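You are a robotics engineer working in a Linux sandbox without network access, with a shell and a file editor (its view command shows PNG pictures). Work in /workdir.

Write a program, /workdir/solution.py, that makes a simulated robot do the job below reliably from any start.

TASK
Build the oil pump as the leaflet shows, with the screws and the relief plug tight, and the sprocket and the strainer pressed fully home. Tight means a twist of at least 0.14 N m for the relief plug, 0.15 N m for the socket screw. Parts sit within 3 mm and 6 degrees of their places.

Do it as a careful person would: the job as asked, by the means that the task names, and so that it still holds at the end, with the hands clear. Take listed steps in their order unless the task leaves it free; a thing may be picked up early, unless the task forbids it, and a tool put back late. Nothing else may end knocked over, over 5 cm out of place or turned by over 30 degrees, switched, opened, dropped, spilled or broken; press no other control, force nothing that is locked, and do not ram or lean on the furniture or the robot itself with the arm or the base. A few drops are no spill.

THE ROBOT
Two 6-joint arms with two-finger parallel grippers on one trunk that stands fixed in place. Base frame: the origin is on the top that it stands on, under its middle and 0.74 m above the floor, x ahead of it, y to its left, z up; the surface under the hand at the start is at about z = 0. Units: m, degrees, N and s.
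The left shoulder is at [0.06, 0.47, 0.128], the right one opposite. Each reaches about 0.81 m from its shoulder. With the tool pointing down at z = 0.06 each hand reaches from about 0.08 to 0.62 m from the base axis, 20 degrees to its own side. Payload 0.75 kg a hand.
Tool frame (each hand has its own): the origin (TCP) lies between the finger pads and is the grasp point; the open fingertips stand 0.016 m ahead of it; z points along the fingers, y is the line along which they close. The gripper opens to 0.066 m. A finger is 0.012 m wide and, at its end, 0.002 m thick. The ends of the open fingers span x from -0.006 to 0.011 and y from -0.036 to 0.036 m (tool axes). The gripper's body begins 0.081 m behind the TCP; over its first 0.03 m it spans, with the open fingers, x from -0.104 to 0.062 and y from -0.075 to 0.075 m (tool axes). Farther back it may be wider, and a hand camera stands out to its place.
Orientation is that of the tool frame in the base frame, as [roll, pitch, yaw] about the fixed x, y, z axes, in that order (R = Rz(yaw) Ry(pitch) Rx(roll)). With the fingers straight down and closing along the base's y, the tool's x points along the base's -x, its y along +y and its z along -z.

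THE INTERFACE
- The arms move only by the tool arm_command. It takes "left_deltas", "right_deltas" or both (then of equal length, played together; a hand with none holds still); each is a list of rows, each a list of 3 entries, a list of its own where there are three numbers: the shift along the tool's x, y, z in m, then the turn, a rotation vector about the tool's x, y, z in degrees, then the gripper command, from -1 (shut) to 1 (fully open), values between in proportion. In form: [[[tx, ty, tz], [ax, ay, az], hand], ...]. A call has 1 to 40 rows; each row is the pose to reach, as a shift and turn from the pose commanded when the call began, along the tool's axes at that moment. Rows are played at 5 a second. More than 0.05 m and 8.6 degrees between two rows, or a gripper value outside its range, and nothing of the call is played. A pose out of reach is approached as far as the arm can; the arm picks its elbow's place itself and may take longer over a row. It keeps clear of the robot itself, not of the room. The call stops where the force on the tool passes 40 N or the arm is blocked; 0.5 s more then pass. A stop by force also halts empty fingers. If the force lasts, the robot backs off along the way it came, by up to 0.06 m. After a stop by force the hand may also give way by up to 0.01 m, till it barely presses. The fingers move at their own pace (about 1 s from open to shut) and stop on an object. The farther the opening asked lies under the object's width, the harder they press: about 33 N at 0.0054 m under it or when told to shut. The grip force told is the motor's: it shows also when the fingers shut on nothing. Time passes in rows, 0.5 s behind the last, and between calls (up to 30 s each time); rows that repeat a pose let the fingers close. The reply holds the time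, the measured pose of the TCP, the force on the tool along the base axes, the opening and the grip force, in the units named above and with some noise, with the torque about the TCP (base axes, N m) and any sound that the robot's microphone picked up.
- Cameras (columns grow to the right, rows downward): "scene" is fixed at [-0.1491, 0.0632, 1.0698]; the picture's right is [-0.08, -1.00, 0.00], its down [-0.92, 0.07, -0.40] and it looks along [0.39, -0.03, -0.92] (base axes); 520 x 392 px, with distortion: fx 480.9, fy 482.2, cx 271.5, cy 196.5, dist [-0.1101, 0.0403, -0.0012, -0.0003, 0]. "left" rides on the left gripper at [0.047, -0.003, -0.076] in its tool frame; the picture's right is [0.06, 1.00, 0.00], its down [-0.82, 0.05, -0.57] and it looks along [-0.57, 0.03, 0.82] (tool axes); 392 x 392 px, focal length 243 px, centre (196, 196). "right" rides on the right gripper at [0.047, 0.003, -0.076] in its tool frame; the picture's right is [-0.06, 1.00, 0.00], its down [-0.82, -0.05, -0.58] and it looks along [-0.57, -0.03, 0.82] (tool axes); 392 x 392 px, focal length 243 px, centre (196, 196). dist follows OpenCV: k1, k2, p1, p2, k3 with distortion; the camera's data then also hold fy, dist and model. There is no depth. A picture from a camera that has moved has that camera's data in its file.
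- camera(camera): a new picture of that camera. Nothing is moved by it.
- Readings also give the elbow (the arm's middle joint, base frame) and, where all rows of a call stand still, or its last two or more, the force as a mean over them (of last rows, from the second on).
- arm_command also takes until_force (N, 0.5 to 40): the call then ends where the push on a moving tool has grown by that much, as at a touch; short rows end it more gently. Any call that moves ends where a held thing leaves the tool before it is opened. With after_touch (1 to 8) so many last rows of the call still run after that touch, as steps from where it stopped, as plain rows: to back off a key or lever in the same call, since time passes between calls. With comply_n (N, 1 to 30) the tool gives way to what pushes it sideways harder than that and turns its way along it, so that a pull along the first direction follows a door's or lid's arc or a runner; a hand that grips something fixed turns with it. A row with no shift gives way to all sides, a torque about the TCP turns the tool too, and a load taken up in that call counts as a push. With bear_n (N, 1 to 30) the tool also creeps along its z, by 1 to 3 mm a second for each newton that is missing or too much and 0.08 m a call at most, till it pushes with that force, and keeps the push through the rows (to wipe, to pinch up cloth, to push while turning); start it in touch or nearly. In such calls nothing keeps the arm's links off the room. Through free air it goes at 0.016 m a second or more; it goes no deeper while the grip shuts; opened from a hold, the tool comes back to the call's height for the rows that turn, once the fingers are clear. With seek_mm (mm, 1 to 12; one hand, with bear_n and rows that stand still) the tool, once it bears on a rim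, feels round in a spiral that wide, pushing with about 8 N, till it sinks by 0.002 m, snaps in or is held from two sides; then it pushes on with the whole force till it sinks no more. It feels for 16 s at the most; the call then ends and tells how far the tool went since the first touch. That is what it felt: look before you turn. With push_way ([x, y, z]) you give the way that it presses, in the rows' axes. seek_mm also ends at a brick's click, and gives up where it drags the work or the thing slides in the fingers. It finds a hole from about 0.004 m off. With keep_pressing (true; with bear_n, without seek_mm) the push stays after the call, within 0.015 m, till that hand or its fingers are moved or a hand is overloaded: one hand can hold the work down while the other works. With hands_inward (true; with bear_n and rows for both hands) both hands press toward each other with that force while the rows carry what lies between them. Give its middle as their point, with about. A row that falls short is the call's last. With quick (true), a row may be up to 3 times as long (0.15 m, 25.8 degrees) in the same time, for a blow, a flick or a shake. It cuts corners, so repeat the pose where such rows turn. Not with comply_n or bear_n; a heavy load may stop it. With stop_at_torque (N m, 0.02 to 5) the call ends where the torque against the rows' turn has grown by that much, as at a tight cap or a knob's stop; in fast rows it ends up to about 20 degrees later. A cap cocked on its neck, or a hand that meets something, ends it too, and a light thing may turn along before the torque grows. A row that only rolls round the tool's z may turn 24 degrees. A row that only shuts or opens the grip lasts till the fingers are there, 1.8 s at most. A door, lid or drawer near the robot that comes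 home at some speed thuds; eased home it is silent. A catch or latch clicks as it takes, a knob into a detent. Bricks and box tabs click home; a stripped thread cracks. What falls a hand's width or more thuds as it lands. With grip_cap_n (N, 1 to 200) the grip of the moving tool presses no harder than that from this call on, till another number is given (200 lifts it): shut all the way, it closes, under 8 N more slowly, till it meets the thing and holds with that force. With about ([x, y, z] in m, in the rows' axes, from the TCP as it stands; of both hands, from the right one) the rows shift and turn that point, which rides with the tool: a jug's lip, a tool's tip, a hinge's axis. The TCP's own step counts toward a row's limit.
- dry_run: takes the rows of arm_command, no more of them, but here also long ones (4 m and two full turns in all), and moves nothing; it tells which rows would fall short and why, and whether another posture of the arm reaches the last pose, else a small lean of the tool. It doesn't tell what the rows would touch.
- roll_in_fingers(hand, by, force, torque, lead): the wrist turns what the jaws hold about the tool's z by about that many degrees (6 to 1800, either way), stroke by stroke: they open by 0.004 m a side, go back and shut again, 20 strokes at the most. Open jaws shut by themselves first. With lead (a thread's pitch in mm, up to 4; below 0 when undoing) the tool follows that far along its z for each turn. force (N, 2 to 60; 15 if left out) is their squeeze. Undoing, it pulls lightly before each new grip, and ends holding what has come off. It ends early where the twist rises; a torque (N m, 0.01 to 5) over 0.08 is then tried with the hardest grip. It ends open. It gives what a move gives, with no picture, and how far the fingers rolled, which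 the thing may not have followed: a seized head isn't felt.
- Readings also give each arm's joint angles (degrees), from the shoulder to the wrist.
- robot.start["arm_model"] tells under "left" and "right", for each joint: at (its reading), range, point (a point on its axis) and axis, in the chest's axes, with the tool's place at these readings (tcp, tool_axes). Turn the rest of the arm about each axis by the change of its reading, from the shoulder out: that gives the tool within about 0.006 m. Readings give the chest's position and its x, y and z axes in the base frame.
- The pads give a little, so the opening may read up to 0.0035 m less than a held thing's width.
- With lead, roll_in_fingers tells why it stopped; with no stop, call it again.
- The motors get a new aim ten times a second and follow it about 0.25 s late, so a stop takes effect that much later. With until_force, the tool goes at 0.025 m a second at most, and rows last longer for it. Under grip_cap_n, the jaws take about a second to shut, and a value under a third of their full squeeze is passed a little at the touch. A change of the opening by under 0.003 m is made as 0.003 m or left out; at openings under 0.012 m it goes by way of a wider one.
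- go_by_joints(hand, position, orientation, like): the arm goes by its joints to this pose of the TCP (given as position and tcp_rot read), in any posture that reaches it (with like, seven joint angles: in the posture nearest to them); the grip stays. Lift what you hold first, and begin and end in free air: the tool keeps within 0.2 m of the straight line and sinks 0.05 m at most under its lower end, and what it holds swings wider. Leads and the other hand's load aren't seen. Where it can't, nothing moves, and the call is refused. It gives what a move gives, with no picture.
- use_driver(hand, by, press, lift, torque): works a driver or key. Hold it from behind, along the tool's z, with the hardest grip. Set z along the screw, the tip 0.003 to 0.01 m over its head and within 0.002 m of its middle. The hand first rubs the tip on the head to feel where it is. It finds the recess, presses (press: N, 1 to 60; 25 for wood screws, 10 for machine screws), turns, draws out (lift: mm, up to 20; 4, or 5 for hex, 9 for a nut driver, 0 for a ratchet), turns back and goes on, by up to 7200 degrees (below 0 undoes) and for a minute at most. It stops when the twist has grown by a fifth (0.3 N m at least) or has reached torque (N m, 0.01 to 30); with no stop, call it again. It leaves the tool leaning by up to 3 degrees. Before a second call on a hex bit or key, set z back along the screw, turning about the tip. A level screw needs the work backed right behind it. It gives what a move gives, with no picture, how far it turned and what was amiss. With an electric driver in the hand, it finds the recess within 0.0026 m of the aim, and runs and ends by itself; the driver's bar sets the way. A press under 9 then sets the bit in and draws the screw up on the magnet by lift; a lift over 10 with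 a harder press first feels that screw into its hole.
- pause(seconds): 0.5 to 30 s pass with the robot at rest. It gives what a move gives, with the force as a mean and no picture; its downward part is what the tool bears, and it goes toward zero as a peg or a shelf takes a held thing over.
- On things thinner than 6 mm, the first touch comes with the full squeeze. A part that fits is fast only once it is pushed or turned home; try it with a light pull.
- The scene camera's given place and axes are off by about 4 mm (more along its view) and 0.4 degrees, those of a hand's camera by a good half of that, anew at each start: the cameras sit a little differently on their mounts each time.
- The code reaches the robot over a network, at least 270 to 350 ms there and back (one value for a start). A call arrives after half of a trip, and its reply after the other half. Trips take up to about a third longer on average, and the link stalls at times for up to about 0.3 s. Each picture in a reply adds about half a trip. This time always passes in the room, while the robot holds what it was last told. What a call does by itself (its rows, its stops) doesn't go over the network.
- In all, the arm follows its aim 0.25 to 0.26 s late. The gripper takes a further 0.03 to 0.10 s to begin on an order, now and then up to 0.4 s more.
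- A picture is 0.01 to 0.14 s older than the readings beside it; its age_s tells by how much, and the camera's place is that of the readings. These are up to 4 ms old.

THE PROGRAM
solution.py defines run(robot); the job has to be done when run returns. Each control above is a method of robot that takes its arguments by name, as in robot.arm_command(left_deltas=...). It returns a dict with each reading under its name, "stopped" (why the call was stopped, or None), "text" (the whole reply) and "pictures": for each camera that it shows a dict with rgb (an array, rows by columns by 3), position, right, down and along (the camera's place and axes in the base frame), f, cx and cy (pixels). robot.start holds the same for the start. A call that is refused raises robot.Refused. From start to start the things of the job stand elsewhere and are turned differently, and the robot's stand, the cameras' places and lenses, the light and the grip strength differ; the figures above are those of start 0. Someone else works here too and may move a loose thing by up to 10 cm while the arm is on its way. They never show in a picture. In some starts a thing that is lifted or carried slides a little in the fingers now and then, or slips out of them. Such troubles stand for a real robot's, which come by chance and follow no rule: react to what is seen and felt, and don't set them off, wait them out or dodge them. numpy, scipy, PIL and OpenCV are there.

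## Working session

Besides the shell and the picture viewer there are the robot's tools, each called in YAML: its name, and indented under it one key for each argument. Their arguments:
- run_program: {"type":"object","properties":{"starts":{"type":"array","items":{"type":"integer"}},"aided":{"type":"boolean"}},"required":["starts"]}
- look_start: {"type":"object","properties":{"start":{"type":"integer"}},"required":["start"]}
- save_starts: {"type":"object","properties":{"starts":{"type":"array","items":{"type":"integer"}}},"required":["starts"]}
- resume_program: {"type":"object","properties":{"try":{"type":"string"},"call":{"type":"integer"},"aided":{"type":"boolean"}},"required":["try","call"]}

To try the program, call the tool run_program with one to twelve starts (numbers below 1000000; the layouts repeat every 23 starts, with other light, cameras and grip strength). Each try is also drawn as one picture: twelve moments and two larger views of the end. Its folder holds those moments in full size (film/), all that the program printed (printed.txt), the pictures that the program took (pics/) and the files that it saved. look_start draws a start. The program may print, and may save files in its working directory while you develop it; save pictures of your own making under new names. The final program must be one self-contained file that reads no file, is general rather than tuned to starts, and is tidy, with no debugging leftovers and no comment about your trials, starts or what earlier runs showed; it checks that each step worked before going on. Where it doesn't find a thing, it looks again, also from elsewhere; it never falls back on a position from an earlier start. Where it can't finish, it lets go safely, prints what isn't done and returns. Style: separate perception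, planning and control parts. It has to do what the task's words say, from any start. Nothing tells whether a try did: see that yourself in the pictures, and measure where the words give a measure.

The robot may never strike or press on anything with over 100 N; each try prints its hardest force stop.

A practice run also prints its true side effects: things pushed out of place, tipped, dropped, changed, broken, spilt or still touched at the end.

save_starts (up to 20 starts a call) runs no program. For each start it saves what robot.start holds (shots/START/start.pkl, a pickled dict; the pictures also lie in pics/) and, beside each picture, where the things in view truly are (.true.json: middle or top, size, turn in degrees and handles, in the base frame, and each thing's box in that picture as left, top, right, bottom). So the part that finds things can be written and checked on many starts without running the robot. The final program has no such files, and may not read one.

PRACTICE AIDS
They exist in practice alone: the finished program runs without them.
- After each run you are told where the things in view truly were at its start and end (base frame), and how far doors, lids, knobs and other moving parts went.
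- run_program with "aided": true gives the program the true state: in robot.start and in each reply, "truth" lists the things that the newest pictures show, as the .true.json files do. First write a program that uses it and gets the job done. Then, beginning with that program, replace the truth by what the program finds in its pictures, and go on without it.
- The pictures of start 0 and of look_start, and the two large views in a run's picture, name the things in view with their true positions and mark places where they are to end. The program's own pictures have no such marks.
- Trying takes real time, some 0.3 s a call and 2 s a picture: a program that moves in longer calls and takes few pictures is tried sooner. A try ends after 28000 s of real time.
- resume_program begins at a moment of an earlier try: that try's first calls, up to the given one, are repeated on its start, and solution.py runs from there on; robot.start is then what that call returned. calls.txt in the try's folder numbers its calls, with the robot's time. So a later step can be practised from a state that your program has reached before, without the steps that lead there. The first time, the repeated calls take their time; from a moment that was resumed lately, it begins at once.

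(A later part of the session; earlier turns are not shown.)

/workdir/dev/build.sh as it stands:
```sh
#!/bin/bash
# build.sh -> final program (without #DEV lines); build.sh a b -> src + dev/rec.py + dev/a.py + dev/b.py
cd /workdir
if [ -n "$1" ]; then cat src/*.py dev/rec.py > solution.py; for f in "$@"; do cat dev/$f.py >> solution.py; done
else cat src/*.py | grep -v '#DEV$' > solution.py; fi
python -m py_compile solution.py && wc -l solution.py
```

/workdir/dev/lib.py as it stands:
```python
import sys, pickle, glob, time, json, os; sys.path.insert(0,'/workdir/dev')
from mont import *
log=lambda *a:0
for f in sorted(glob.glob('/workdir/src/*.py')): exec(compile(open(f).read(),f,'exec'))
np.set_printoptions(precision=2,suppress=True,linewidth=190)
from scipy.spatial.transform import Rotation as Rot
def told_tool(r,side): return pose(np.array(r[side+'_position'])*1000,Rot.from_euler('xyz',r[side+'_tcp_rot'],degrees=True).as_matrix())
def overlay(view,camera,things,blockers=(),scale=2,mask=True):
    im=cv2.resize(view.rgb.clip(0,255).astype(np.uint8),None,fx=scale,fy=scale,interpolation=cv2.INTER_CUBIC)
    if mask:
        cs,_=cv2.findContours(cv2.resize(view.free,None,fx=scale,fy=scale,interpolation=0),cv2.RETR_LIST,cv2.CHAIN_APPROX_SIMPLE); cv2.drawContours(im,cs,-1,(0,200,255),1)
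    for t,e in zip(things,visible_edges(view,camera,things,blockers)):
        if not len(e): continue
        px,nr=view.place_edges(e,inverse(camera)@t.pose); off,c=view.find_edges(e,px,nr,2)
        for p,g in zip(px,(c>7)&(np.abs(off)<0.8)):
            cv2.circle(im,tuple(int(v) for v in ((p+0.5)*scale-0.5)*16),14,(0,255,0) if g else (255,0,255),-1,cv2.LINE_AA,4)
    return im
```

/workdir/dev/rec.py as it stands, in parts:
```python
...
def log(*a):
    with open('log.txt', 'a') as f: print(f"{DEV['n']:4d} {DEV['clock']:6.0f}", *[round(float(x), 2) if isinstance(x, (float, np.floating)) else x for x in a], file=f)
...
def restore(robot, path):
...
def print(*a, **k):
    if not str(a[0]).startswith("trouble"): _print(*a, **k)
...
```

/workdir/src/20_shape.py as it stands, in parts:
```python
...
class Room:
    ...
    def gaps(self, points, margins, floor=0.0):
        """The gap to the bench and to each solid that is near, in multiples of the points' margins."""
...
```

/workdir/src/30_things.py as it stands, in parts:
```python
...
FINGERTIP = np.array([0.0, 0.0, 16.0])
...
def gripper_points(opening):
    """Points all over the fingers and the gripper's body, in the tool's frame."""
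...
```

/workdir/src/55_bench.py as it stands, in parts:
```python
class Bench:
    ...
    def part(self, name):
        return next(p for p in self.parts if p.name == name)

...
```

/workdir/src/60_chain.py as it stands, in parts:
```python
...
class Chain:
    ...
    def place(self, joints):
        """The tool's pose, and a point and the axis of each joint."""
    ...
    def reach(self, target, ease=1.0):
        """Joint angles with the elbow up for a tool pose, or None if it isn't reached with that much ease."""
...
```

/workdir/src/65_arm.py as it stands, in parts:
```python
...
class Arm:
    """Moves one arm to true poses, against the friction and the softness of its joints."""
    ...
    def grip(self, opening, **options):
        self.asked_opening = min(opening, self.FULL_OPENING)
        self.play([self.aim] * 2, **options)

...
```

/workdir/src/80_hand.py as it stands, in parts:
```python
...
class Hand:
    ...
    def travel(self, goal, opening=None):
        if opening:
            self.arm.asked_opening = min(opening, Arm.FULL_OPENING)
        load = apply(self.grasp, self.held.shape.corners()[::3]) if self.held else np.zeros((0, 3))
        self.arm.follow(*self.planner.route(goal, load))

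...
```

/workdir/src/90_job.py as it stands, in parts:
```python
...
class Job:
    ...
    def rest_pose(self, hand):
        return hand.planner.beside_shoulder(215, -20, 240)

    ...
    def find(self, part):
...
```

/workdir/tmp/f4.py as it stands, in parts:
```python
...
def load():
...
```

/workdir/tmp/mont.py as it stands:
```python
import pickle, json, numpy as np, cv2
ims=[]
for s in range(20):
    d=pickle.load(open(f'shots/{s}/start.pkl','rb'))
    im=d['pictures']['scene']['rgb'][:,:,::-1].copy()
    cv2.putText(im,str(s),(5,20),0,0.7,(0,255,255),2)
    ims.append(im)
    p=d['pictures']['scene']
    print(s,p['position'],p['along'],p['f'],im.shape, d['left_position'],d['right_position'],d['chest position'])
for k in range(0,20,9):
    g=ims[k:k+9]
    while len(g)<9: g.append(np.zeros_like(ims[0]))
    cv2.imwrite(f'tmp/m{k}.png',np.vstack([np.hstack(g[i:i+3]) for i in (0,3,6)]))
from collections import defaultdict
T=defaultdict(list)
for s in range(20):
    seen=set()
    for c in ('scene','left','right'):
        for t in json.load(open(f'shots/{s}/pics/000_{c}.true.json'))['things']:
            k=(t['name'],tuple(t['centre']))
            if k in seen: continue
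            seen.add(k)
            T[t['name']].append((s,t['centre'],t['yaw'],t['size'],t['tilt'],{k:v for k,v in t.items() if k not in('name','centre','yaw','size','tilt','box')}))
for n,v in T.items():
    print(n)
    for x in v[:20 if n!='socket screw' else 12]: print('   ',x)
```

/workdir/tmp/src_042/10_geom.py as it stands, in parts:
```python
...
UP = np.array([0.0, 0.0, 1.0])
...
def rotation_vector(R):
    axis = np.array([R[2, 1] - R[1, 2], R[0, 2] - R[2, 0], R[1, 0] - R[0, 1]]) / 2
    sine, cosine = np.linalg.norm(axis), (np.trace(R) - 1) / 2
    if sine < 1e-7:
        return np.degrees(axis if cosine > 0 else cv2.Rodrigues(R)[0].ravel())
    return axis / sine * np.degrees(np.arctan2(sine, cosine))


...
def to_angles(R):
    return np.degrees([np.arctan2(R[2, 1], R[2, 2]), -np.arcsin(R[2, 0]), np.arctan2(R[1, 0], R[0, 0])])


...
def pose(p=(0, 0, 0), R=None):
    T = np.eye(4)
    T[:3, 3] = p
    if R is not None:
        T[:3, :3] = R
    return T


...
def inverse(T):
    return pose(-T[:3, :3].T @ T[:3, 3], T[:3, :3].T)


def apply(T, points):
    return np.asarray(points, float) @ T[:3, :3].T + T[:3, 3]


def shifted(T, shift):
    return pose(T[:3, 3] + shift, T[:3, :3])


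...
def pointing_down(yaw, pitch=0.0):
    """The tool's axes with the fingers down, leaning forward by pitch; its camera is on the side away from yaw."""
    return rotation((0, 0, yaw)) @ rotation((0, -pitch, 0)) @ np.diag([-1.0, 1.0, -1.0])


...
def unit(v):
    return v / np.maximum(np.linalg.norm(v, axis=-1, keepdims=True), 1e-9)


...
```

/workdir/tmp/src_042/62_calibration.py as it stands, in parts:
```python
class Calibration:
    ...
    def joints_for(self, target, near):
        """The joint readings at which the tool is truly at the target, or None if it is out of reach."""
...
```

```bash
cd /workdir; python dev/ok.py 047 | cut -c1-110; for s in 9 0 1 5 7 8 10 12 16 29; do echo "== $s: $(grep TWIST runs/047_start$s/log.txt | awk '{print $NF}' | tr '\n' ' ') rocked $(grep -c 'rocked 15' runs/047_start$s/log.txt)"; grep -E 'TROUBLE|HUNT|DOWN|REFUSED' runs/047_start$s/log.txt | sed -E 's/  +/ /g; s/\(the readings.*one//; s/the (left|right) arm was stopped: //; s/the force on the tool passed its limit//' | cut -c1-160 | head -8; done
```

```text
047_start0  | heard ['snap', 'snap']
047_start1  | heard ['snap', 'snap']
047_start10  | heard ['snap', 'snap']
047_start11 idler gear:unseen; relief piston:unseen; relief spring:unseen; relief plug:unseen; pump cover:unse
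047_start12 idler gear:[ 0. -1.  1.] t180; dowel:[0. 0. 0.] t3 | heard ['snap', 'snap']
047_start16  | heard ['snap', 'snap']
047_start29  | heard ['snap', 'snap']
047_start36 shaft seal:unseen; chain sprocket:unseen; oil strainer:unseen; socket screw:[0. 0. 7.] t0; socket 
047_start5 dowel:[0. 0. 0.] t3 | heard ['snap', 'snap']
047_start7  | heard ['snap', 'snap']
047_start8  | heard ['snap', 'snap']
047_start9  | heard ['snap', 'snap']
== 9: 0.4 0.29 0.28 0.25 0.27  rocked 0
 163 319 TROUBLE stopped in row 5 (left hand):  at 40 N (the readings are from after the stop); the commanded pos ['fit', 'press_home', 'press_home', 'press_on'
== 0: 0.3 0.29 0.24 0.26 0.26  rocked 0
 303 593 TROUBLE stopped in row 5 (right hand):  at 42 N (the readings are from after the stop); the commanded p ['fit', 'insert', 'enter', 'dip', 'follow', 'pl
 543 1078 TROUBLE stopped in row 7 (right hand):  at 40 N (the readings are from after the stop); the commanded p ['fit', 'insert', 'enter', 'dip', 'follow', 'p
 571 1124 TROUBLE stopped in row 7 (right hand):  at 40 N (the readings are from after the stop); the commanded p ['fit', 'insert', 'enter', 'dip', 'follow', 'p
 580 1147 DOWN [ 1.12 1.56 0.08 0.37 -0.07 0.05] F [1.1 1.8 3.1] open 11.8
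 591 1174 HUNT screw 4 rough 1.25 score 1.13 filled 0.86 at [ 60.37 -118.57 14.03] tilt 0.04 true-believed [1.08 0.12 0.11] yaw -163.0 (0.2) tilt 0 z [0.0, 0.02
== 1: 0.27 0.27 0.26 0.24 0.27  rocked 0
 390 772 TROUBLE the fingers don't get round the screw 1 ['fit', 'fetch', 'pick']
 404 803 TROUBLE stopped in row 6 (left hand): the held thing left the tool; the commanded pose is now the measured one ['fit', 'fetch', 'pick', 'close_on', 'ri
 417 837 HUNT screw 1 rough 0.98 score 0.4 filled 0.21 at [ 201.9 -105.95 18.04] tilt 0.01 true-believed [-0.13 0.99 -0.04] yaw -91.0 (-0.1) tilt 0 z [0.004, 0.
 424 860 HUNT screw 1 rough 0.56 score 0.27 filled 0.23 at [ 252.63 -142.59 20.61] tilt 81.0 true-believed [-16.99 1.45 -2.62] yaw -90.0 (7.5) tilt 0 z [0.004, 
 432 885 HUNT screw 1 rough 0.97 score 1.03 filled 0.79 at [ 201.9 -105.95 18.04] tilt 0.01 true-believed [-0.13 0.99 -0.04] yaw -91.0 (-0.1) tilt 0 z [0.004, 0
 970 1963 TROUBLE stopped in row 7 (right hand): the held thing left the tool; the commanded pose is now the measured one ['fit', 'fetch', 'pick', 'close_on', '
 981 1990 HUNT sprocket rough 1.23 score 1.06 filled 0.3 at [ 242.28 -299.15 8.17] tilt 0.07 true-believed [-0.19 2.05 0.77] yaw -56.0 (3.7) tilt 0 z [0.0, 0.01
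== 5: 0.39 0.26 0.26 0.26 0.26  rocked 0
== 7: 0.38 0.28 0.26 0.26 0.27  rocked 0
 160 320 TROUBLE stopped in row 5 (left hand):  at 40 N (the readings are from after the stop); the commanded pos ['fit', 'press_home', 'press_home', 'press_on'
== 8: 0.29 0.27 0.25 0.26 0.28  rocked 0
== 10: 0.41 0.28 0.31 0.28 0.27  rocked 0
== 12: 0.3 0.28 0.31 0.24 0.26  rocked 0
 103 196 TROUBLE stopped in row 7 (left hand): the held thing left the tool; the commanded pose is now the measured one ['fit', 'fetch', 'pick', 'close_on', 'ri
 114 220 HUNT idler gear rough 0.97 score 0.85 filled 0.71 at [242.33 490.75 17.12] tilt 90.13 true-believed [2.5 0.31 1.81] yaw -121.0 (146.1) tilt 90 z [-0.00
 145 267 DOWN [-1.01 -0.83 0.11 -0.31 0.02 -0.41] F [-2.4 -1.1 4.3] open 37.1
== 16: 0.24 0.26 0.25 0.25 0.27  rocked 0
 832 1688 TROUBLE stopped in row 8 (right hand): the held thing left the tool; the commanded pose is now the measured one ['fit', 'fetch', 'pick', 'close_on', '
 843 1713 HUNT sprocket rough 1.09 score 1.12 filled 0.37 at [ 250.25 -319.56 8.4 ] tilt 0.06 true-believed [-0.34 2.32 0.89] yaw -88.0 (11.9) tilt 0 z [0.0, 0.
== 29: 0.43 0.29 0.26 0.26 0.26  rocked 0
```

```bash
cd /workdir && grep -E 'dry' runs/047_start11/log.txt | sed -E 's/  +/ /g; s/left hand would fall short: //' | cut -c1-125 | head -12; grep -E 'TROUBLE|HUNT|cost|scan' runs/047_start11/log.txt | sed -E 's/  +/ /g' | cut -c1-110 | sed -n 3,9p; echo; grep -E 'TROUBLE|HUNT|DOWN|screw . (left|right)|measured screw|rocked 0' runs/047_start36/log.txt | sed -E 's/  +/ /g; s/true-believed/t-b/; s/\(the readings.*one//; s/the (left|right) arm was stopped: //' | cut -c1-170 | head -24
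```

```text
 95 184 dry [-180. -24. 55.85] row 7 (row 7: the arm would meet the robot's body; short by 0.017 m and 1.0 degree
 97 184 dry [-180. -24. 75.85] every row is in reach
 99 184 dry [180. -24. 135.85] row 7 (row 7: the arm would meet the robot's body; short by 0.005 m and 0.0 degree
 101 184 dry [-180. -33. 55.85] row 7 (row 7: the arm would meet the robot's body; short by 0.008 m and 0.0 degree
 103 184 dry [-180. -33. 75.85] every row is in reach
 109 200 dry [-180. -24. 55.85] row 7 (row 7: the arm would meet the robot's body; short by 0.033 m and 2.0 degree
 111 200 dry [-180. -24. 75.85] row 7 (row 7: the arm would meet the robot's body; short by 0.017 m and 1.0 degree
 113 200 dry [180. -24. 135.85] row 7 (row 7: the arm would meet the robot's body; short by 0.018 m and 1.0 degree
 115 200 dry [-180. -33. 55.85] row 7 (row 7: the arm would meet the robot's body; short by 0.025 m and 1.0 degree
 117 200 dry [-180. -33. 75.85] row 7 (row 7: the arm would meet the robot's body; short by 0.015 m and 1.0 degree
 119 200 dry [-180. -24. 55.85] row 7 (row 7: the arm would meet the robot's body; short by 0.033 m and 2.0 degree
 121 200 dry [-180. -24. 75.85] row 7 (row 7: the arm would meet the robot's body; short by 0.017 m and 1.0 degree
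 104 184 idler gear left cost 14.36 tool [-180. -24. 75.85] turn 379.55 tilt 0.0
 106 196 TROUBLE the left arm was stopped: stopped in row 25 (left hand): the arm was blocked (arm near the ro
 140 200 TROUBLE the idler gear can't be taken ['fit', 'fetch', 'plan']
 145 225 scan idler gear [0.99, 0.27, 0.14] [ 78.38 346.33] true-believed [ 1.21 -1.33 0.07] yaw -53.0 (-13.4)
 177 225 TROUBLE the idler gear can't be taken ['fit', 'fetch', 'plan']
 183 255 scan idler gear [1.0, 0.32, 0.17] [ 78.35 346.32] true-believed [ 1.25 -1.32 0.07] yaw -53.0 (-13.4) 
 215 255 TROUBLE the idler gear can't be taken ['fit', 'fetch', 'plan']

 319 618 TROUBLE stopped in row 5 (right hand): the force on the tool passed its limit at 40 N (the readings are from after the stop); the commanded p ['fit', 'insert', '
 411 784 TROUBLE the fingers don't get hold of the relief plug ['tighten', 'run', 'take_head']
 494 926 screw 1 left cost 1.15 tool [-179.99 -14.02 -15.49] turn 150.0 tilt 0.0
 526 989 measured screw 1 [(0.81, -1.0), (0.78, 0.8), (0.75, 2.8), (0.44, 7.1)] t-b [0.08 0.08 0.51] yaw 58.0 (149.9) tilt 0 z [0.049, 0.077]
 526 989 screw 2 right cost 1.06 tool [-179.98 -13.99 -90.49] turn 240.0 tilt 0.0
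 564 1062 TROUBLE stopped in row 5 (right hand): the force on the tool passed its limit at 40 N (the readings are from after the stop); the commanded p ['fit', 'insert', 
 578 1086 TROUBLE stopped in row 5 (right hand): the held thing left the tool; the commanded pose is now the measured one ['fit', 'insert', 'enter', 'line_up', 'follow', 
 590 1119 HUNT screw 2 rough 0.53 score 0.39 filled -0.33 at [229.76 57.58 63.91] tilt 0.01 t-b [ 0.26 -0.37 -0.91] yaw 178.0 (0.4) tilt 0 z [0.049, 0.077]
 599 1150 HUNT screw 2 rough 0.46 score 0.4 filled -1.0 at [288.58 147.37 64.37] tilt 0.01 t-b [ 0.03 -0.54 -0.91] yaw 58.0 (0.4) tilt 0 z [0.049, 0.077]
 606 1174 HUNT screw 2 rough 0.44 score 0.16 filled -1.0 at [217.66 133.55 65.27] tilt 0.01 t-b [70.85 13.73 -1.99] yaw 58.0 (0.4) tilt 0 z [0.049, 0.077]
 614 1200 HUNT screw 2 rough 0.48 score 0.41 filled -0.33 at [229.72 57.63 64.01] tilt 0.0 t-b [ 0.3 -0.43 -1. ] yaw 178.0 (0.4) tilt 0 z [0.049, 0.077]
 624 1234 HUNT screw 2 rough 0.49 score 0.29 filled 0.26 at [244. -97.79 18.03] tilt 0.02 t-b [ 0.09 -34.92 -0.58] yaw -90.0 (-0.1) tilt 0 z [0.004, 0.032]
 630 1251 HUNT screw 2 rough 0.49 score 0.44 filled -0.67 at [229.62 57.17 63.84] tilt 0.01 t-b [ 0.39 0.04 -0.83] yaw 178.0 (0.4) tilt 0 z [0.049, 0.077]
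 638 1271 HUNT screw 2 rough 0.61 score 0.15 filled -0.67 at [276.02 13.86 68.79] tilt 2.83 t-b [-46.3 43.02 -5.87] yaw 178.0 (2.8) tilt 0 z [0.049, 0.077]
 647 1306 HUNT screw 2 rough 0.53 score 0.38 filled 0.32 at [ 277.72 -133.73 28.7 ] tilt 180.0 t-b [-33.89 0.75 -11.33] yaw -90.0 (127.6) tilt 0 z [0.004, 0.032]
 655 1332 HUNT screw 2 rough 0.66 score 0.43 filled 0.33 at [ 389.68 -314.31 5.69] tilt 81.0 t-b [-146.99 180.68 11.19] yaw -90.0 (-126.7) tilt 0 z [0.004, 0.032]
 662 1358 HUNT screw 2 rough 0.44 score 0.08 filled 0.06 at [168.12 339.07 5.92] tilt 81.0 t-b [ 121.84 -191.24 58.05] yaw 58.0 (-95.8) tilt 0 z [0.049, 0.077]
 667 1376 TROUBLE a pose is out of its reach ['hunt', 'sight', 'go_to_see', 'travel', 'follow', 'play']
 681 1412 HUNT screw 2 rough 0.52 score 0.26 filled 0.29 at [ 287.44 -190.93 13.93] tilt 0.01 t-b [-43.95 57.94 3.24] yaw -90.0 (0.4) tilt 0 z [0.004, 0.032]
 687 1425 HUNT screw 2 rough 0.45 score 0.23 filled 0.5 at [ 263.61 -189.44 6.99] tilt 71.99 t-b [-20.11 56.63 10.14] yaw -90.0 (-9.3) tilt 0 z [0.004, 0.032]
 696 1454 HUNT screw 2 rough 0.55 score 0.41 filled -0.33 at [229.74 57.54 63.92] tilt 0.0 t-b [ 0.28 -0.34 -0.91] yaw 178.0 (0.4) tilt 0 z [0.049, 0.077]
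 703 1479 HUNT screw 2 rough 0.48 score 0.38 filled -1.0 at [288.54 147.31 64.18] tilt 0.0 t-b [ 0.06 -0.49 -0.72] yaw 58.0 (0.4) tilt 0 z [0.049, 0.077]
 714 1513 HUNT screw 2 rough 0.54 score 0.33 filled 0.24 at [ 181.49 -129.77 16.89] tilt 81.0 t-b [28.39 -2.54 0.32] yaw -90.0 (-102.4) tilt 0 z [0.004, 0.032]
 721 1535 HUNT screw 2 rough 0.53 score 0.29 filled 0.32 at [ 228.5 -171.2 28.16] tilt 170.08 t-b [ 15.09 38.55 -11.03] yaw -90.0 (8.7) tilt 0 z [0.004, 0.032]
```

```bash
cd /workdir && cat > tmp/d4.py <<'E'
exec(open('/workdir/dev/lib.py').read())
st,L=pickle.load(open('runs/047_start11/rec.pkl','rb'))
for i in (93,105,106,107,108,141,142,143,144):
    n,k,r=L[i-1]
    if isinstance(r,dict) and 'left_position' in r: print(i,n,len(k.get('left_deltas',[])),np.round(np.array(k.get('position',[0]))*1000),np.round(np.array(r['left_position'])*1000),r['left_tcp_rot'],r['left_joint angles'],str(r['stopped'])[:40])
    else: print(i,n,str(r)[:200])
class R: start=st
arm=Arm(R,'left')
for i in (97,111,149,187):
    n,k,r=L[i-1]
    if n=='dry_run': print(i,np.round(np.array(k['left_deltas'][-1][0])*1000),np.round(k['left_deltas'][-1][1]),r['text'][:300])
E
python tmp/d4.py; grep -E 'dry' runs/047_start11/log.txt | sed -E 's/  +/ /g; s/left hand would fall short: //; s/row 7 \(row 7: the arm would meet the robot.s body;//' | cut -c1-75 | sed -n '13,36p' | paste - - | cut -c1-150
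```

```text
93 arm_command 12 [0] [207.  69. 152.] [-178.6, -3.3, 107.2] [69.3, 16.5, 0.0, 82.6, 1.2, 84.3, -3.7] None
105 arm_command 28 [0] [ 83. 346. 127.] [-178.9, -26.8, 78.9] [87.5, -22.6, 0.0, 136.7, -5.0, 92.3, -12.4] stopped in row 25 (left hand): the arm w
106 go_by_joints 0 [ 83. 344. 129.] [ 83. 346. 127.] [-178.9, -26.7, 78.9] [87.5, -22.6, 0.0, 136.7, -5.1, 92.3, -12.5] None
107 go_by_joints 0 [ 83. 343. 130.] [ 83. 346. 127.] [-178.9, -26.7, 78.8] [87.5, -22.6, 0.0, 136.7, -5.1, 92.3, -12.5] None
108 arm_command 13 [0] [ 82. 345. 193.] [-178.8, -26.7, 78.5] [87.7, -26.7, 0.0, 126.5, -5.2, 106.5, -13.9] None
141 go_by_joints 0 [ 82. 344. 196.] [ 82. 345. 194.] [-178.7, -26.6, 78.5] [87.7, -26.8, 0.0, 126.5, -5.1, 106.4, -13.9] None
142 arm_command 21 [0] [263. 394. 240.] [-178.6, -2.2, 162.1] [19.3, -25.5, 0.0, 112.6, 1.4, 95.1, 1.4] None
143 camera {'stopped': None, 'text': 'taken', 'taken': '', 'truth': [{'name': 'idler pin', 'centre': [0.205, 0.029, 0.033], 'size': [0.012, 0.012, 0.037], 'yaw': -106.0, 'tilt': 0, 'foot_top_z': [0.014, 0.051]},
144 arm_command 16 [0] [ 77. 325. 114.] [179.8, -38.2, 81.5] [90.5, -8.4, 0.0, 131.3, -5.2, 95.0, -6.8] None
97 [303. -33. 138.] [-8. 25. 27.] every row is in reach
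111 [-64.   2. 148.] [-0.  1. -1.] left hand would fall short: row 7 (row 7: the arm would meet the robot's body; short by 0.017 m and 1.0 degrees; no clear posture reaches the last pose from here)
149 [-28.   2.  81.] [ -1. -11.   2.] left hand would fall short: row 7 (row 7: the arm would meet the robot's body; short by 0.021 m and 1.0 degrees; no clear posture reaches the last pose from here)
187 [-27.   2.  81.] [ -1. -11.   2.] left hand would fall short: row 7 (row 7: the arm would meet the robot's body; short by 0.021 m and 1.0 degrees; no clear posture reaches the last pose from here)
 123 200 dry [-180. -24. 55.85]  short by 0.033 m and 2.0 degree	 125 200 dry [180. -24. 135.85]  short by 0.018 m and 1.0 degree
 127 200 dry [-180. -24. 75.85]  short by 0.017 m and 1.0 degree	 129 200 dry [180. -24. 135.85]  short by 0.018 m and 1.0 degree
 131 200 dry [-180. -33. 55.85]  short by 0.025 m and 1.0 degree	 133 200 dry [-180. -33. 75.85]  short by 0.015 m and 1.0 degree
 135 200 dry [-180. -45. 55.85]  short by 0.022 m and 1.0 degree	 137 200 dry [-180. -45. 75.85]  short by 0.012 m and 1.0 degree
 139 200 dry [-180. -45. 35.85]  short by 0.036 m and 2.0 degree	 146 225 dry [180. -24. 56.13]  short by 0.039 m and 2.0 degree
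 148 225 dry [180. -24. 76.13]  short by 0.021 m and 1.0 degree	 150 225 dry [-180. -24. 136.13]  short by 0.024 m and 1.0 degree
 152 225 dry [180. -33. 56.13]  short by 0.035 m and 2.0 degree	 154 225 dry [180. -33. 76.13]  short by 0.019 m and 1.0 degree
 156 225 dry [180. -24. 56.13]  short by 0.039 m and 2.0 degree	 158 225 dry [180. -24. 76.13]  short by 0.021 m and 1.0 degree
 160 225 dry [-180. -24. 136.13]  short by 0.024 m and 1.0 degree	 162 225 dry [180. -24. 56.13]  short by 0.039 m and 2.0 degree
 164 225 dry [180. -24. 76.13]  short by 0.021 m and 1.0 degree	 166 225 dry [-180. -24. 136.13]  short by 0.024 m and 1.0 degree
 168 225 dry [180. -33. 56.13]  short by 0.035 m and 2.0 degree	 170 225 dry [180. -33. 76.13]  short by 0.019 m and 1.0 degree
 172 225 dry [180. -45. 56.13]  short by 0.032 m and 2.0 degree	 174 225 dry [180. -45. 76.13]  short by 0.017 m and 1.0 degree
```

```bash
cd /workdir && cat > dev/e7.py <<'E'
def experiment(robot):
    job = restore(robot, '/workdir/runs/047_start11/cp_05.pkl'); hand = job.hands[0]; arm = hand.arm; part = job.bench.part('idler gear')
    hand.travel(job.rest_pose(hand)); job.find(part)
    room = hand.planner.room(part); sh = arm.chain.points[1]; out = unit((part.pose[:3, 3] - sh) * (1, 1, 0))
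    hand.travel(job.rest_pose(hand))
    for opening in (44, 0):
        arm.grip(opening); P = gripper_points(opening)
        for pitch in (-14, -24, -33, -45, -57):
            row = []
            for yaw in range(66, 137, 10):
                R = pointing_down(yaw, pitch); tool = pose(apply(part.pose, part.hold) - R @ FINGERTIP, R)
                gap = room.gaps(apply(tool, P[P[:, 2] < 0]), np.full((P[:, 2] < 0).sum(), 10.0)).min() * 10
                high = arm.chain.reach(shifted(tool, 60 * UP + 40 * out), ease=0)
                if high is None: row.append('   -/   '); continue
                back = inverse(arm.chain.place(arm.aim)[0])
                qs = [arm.calibration.joints_for(shifted(tool, d * out), high) for d in range(30, -31, -3)]
                steps = [back @ arm.chain.place(a)[0] for a in (*np.linspace(arm.aim, high, 7)[1:], *qs)]
                t = robot.dry_run(left_deltas=[[(s[:3, 3] / 1000).tolist(), rotation_vector(s[:3, :3]).tolist(), 1] for s in steps])['text']
                import re; m = re.search(r"\(row (\d+): ([^;]*); short by ([\d.]+) m", t)
                row.append(f"{-(30 - 3 * (int(m[1]) - 7) + float(m[3]) * 1000) if m else 99:4.0f}/{min(gap, 20):3.0f}")
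            log('TABLE', opening, pitch, ' '.join(row))
E
dev/build.sh e7; grep CHECKPOINT runs/047_start11/log.txt | tail -1; grep -c . runs/047_start11/calls.txt; sed -n 92,95p runs/047_start11/calls.txt
```

```text
2563 solution.py
  94    184 CHECKPOINT 5 fit the drive gear call 94
294
92 180.3 s arm_command
93 183.6 s arm_command
94 183.9 s camera
95 184.9 s dry_run
```

resume_program:
  try: "047_start11"
  call: 94
  aided: true

```text
start 11: the program ran to its end; ended at 241 s after 82 calls; force stops 0; side effects: none; picture: runs/048_start11/film.png
truly, at the start (base frame, m): idler pin middle [0.25, 0.245, 0.023], turned -90.0 degrees; drive gear middle [0.25, 0.299, 0.05], turned -90.0 degrees; idler gear middle [0.081, 0.341, 0.012], turned -53.0 degrees; relief piston middle [0.225, -0.154, 0.015], turned -90.0 degrees; relief spring middle [0.225, -0.19, 0.015], turned -90.0 degrees; pump cover middle [0.367, 0.373, 0.014], turned -126.0 degrees; shaft seal middle [0.103, -0.206, 0.005], turned -120.0 degrees; relief plug middle [0.175, -0.228, 0.019], turned -90.0 degrees; chain sprocket middle [0.245, -0.343, 0.009], turned -104.0 degrees; oil strainer middle [0.16, 0.3, 0.044], turned -90.0 degrees; socket screw middle [0.157, -0.19, 0.018], turned -90.0 degrees; socket screw middle [0.157, -0.154, 0.018], turned -90.0 degrees; socket screw middle [0.191, -0.19, 0.018], turned -90.0 degrees; socket screw middle [0.191, -0.154, 0.018], turned -90.0 degrees; hex key middle [0.257, -0.228, 0.07], turned -90.0 degrees
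truly, at the end (base frame, m): idler pin middle [0.205, 0.029, 0.033], turned -106.0 degrees; drive gear middle [0.205, 0.06, 0.06], turned -119.0 degrees; idler gear middle [0.081, 0.341, 0.012], turned -53.0 degrees; relief piston middle [0.225, -0.154, 0.015], turned -90.0 degrees; relief spring middle [0.225, -0.19, 0.015], turned -90.0 degrees; pump cover middle [0.367, 0.373, 0.014], turned -126.0 degrees; shaft seal middle [0.103, -0.206, 0.005], turned -120.0 degrees; dowel middle [0.197, 0.24, 0.016], turned -90.0 degrees; relief plug middle [0.175, -0.228, 0.019], turned -90.0 degrees; chain sprocket middle [0.245, -0.343, 0.009], turned -104.0 degrees; oil strainer middle [0.16, 0.3, 0.044], turned -90.0 degrees; socket screw middle [0.157, -0.19, 0.018], turned -90.0 degrees; socket screw middle [0.157, -0.154, 0.018], turned -90.0 degrees; socket screw middle [0.191, -0.19, 0.018], turned -90.0 degrees; socket screw middle [0.191, -0.154, 0.018], turned -90.0 degrees; hex key middle [0.257, -0.228, 0.07], turned -90.0 degrees
```

```bash
cd /workdir && echo "cols yaw 66..136; room inward (mm) / gap to things"; grep -E 'TABLE|Error|Trouble' runs/048_start11/log.txt | cut -c13-150
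```

```text
cols yaw 66..136; room inward (mm) / gap to things
TABLE 44 -14  -57/-51  -57/-70  -62/-89    -/     -42/-89  -43/-79  -39/-59  -40/-50
TABLE 44 -24  -66/-63  -84/-70  -36/-90  -45/-90  -41/-90  -43/-79  -39/-62  -40/-67
TABLE 44 -33  -71/-79  -39/-78  -51/-90  -59/-90  -41/-90  -43/-80  -41/-74  -41/-80
TABLE 44 -45  -47/-92  -63/-87  -40/-90  -39/-91  -43/-90  -43/-92  -40/-89  -41/-93
TABLE 44 -57  -40/-93  -61/-91  -44/-94    -/       -/       -/     -45/-89  -43/-93
TABLE 0 -14  -39/-51  -57/-70  -62/-89    -/     -42/-89  -43/-79  -39/-59  -40/-50
TABLE 0 -24  -57/-63  -84/-70  -36/-90  -45/-90  -41/-90  -43/-79  -39/-62  -40/-67
TABLE 0 -33  -69/-79  -39/-78  -51/-90  -59/-90  -41/-90  -43/-80  -41/-74  -41/-80
TABLE 0 -45  -47/-92  -63/-87  -40/-90  -39/-91  -43/-90  -43/-92  -40/-89  -41/-93
TABLE 0 -57  -40/-93  -61/-91  -44/-94    -/       -/       -/     -45/-89  -43/-93
```

```bash
cd /workdir && grep -vE 'TABLE' runs/048_start11/log.txt | sed -E 's/  +/ /g' | cut -c1-150 | head; grep -n -A3 "^def pointing_down" src/10_geom.py | tail -2; python - <<'E'
exec(open('/workdir/dev/lib.py').read())
print(to_angles(pointing_down(76,-24)), to_angles(pointing_down(-104,-24)))
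E
```

```text
 98 189 route 1 2.6
 99 193 route 1 1.09
 101 197 look#0 (0.98, 125) [ 0.24 0.34 0.25 -0.1 0.01 0.13] 
 101 197 scan idler gear [0.99, 0.26, 0.21] [ 78.4 346.4] true-believed [ 1.2 -1.4 0.06] yaw -53.0 (-13.4) tilt 0 z [0.0, 0.024]
 101 197 route 1 1.13
82-    return rotation((0, 0, yaw)) @ rotation((0, -pitch, 0)) @ np.diag([-1.0, 1.0, -1.0])
83-
[ 180.  -24. -104.] [180. -24.  76.]
```

```bash
cd /workdir && ls src dev && wc -l src/*
```

```text
dev:
an1.py
an10.py
an2.py
an3.py
an4.py
an5.py
an6.py
an7.py
an8.py
an9.py
ba0.py
base0.py
build.sh
cal.py
cal1.py
cal2.py
cal3.py
e1.py
e2.py
e3.py
e4.py
e5.py
e6.py
e7.py
ed.py
exp1.py
exp10.py
exp11.py
exp12.py
exp13.py
exp14.py
exp15.py
exp16.py
exp17.py
exp18.py
exp19.py
exp2.py
exp20.py
exp21.py
exp3.py
exp4.py
exp5.py
exp6.py
exp7.py
exp8.py
exp9.py
hunt.py
kin.py
leads.py
leads2.py
lg.sh
lib.py
mont.py
ok.py
p.py
rec.py
scrap.py
see.py
sl.py
st.py
tr.py

src:
00_head.py
10_geom.py
20_shape.py
30_things.py
35_parts.py
40_view.py
45_fit.py
55_bench.py
56_search.py
57_overview.py
60_chain.py
62_calibration.py
65_arm.py
67_eye.py
70_planner.py
80_hand.py
90_job.py
    15 src/00_head.py
   139 src/10_geom.py
   175 src/20_shape.py
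   174 src/30_things.py
    78 src/35_parts.py
    88 src/40_view.py
   234 src/45_fit.py
    53 src/55_bench.py
   104 src/56_search.py
    48 src/57_overview.py
    75 src/60_chain.py
    63 src/62_calibration.py
   265 src/65_arm.py
    47 src/67_eye.py
   239 src/70_planner.py
   431 src/80_hand.py
   224 src/90_job.py
  2452 total
```

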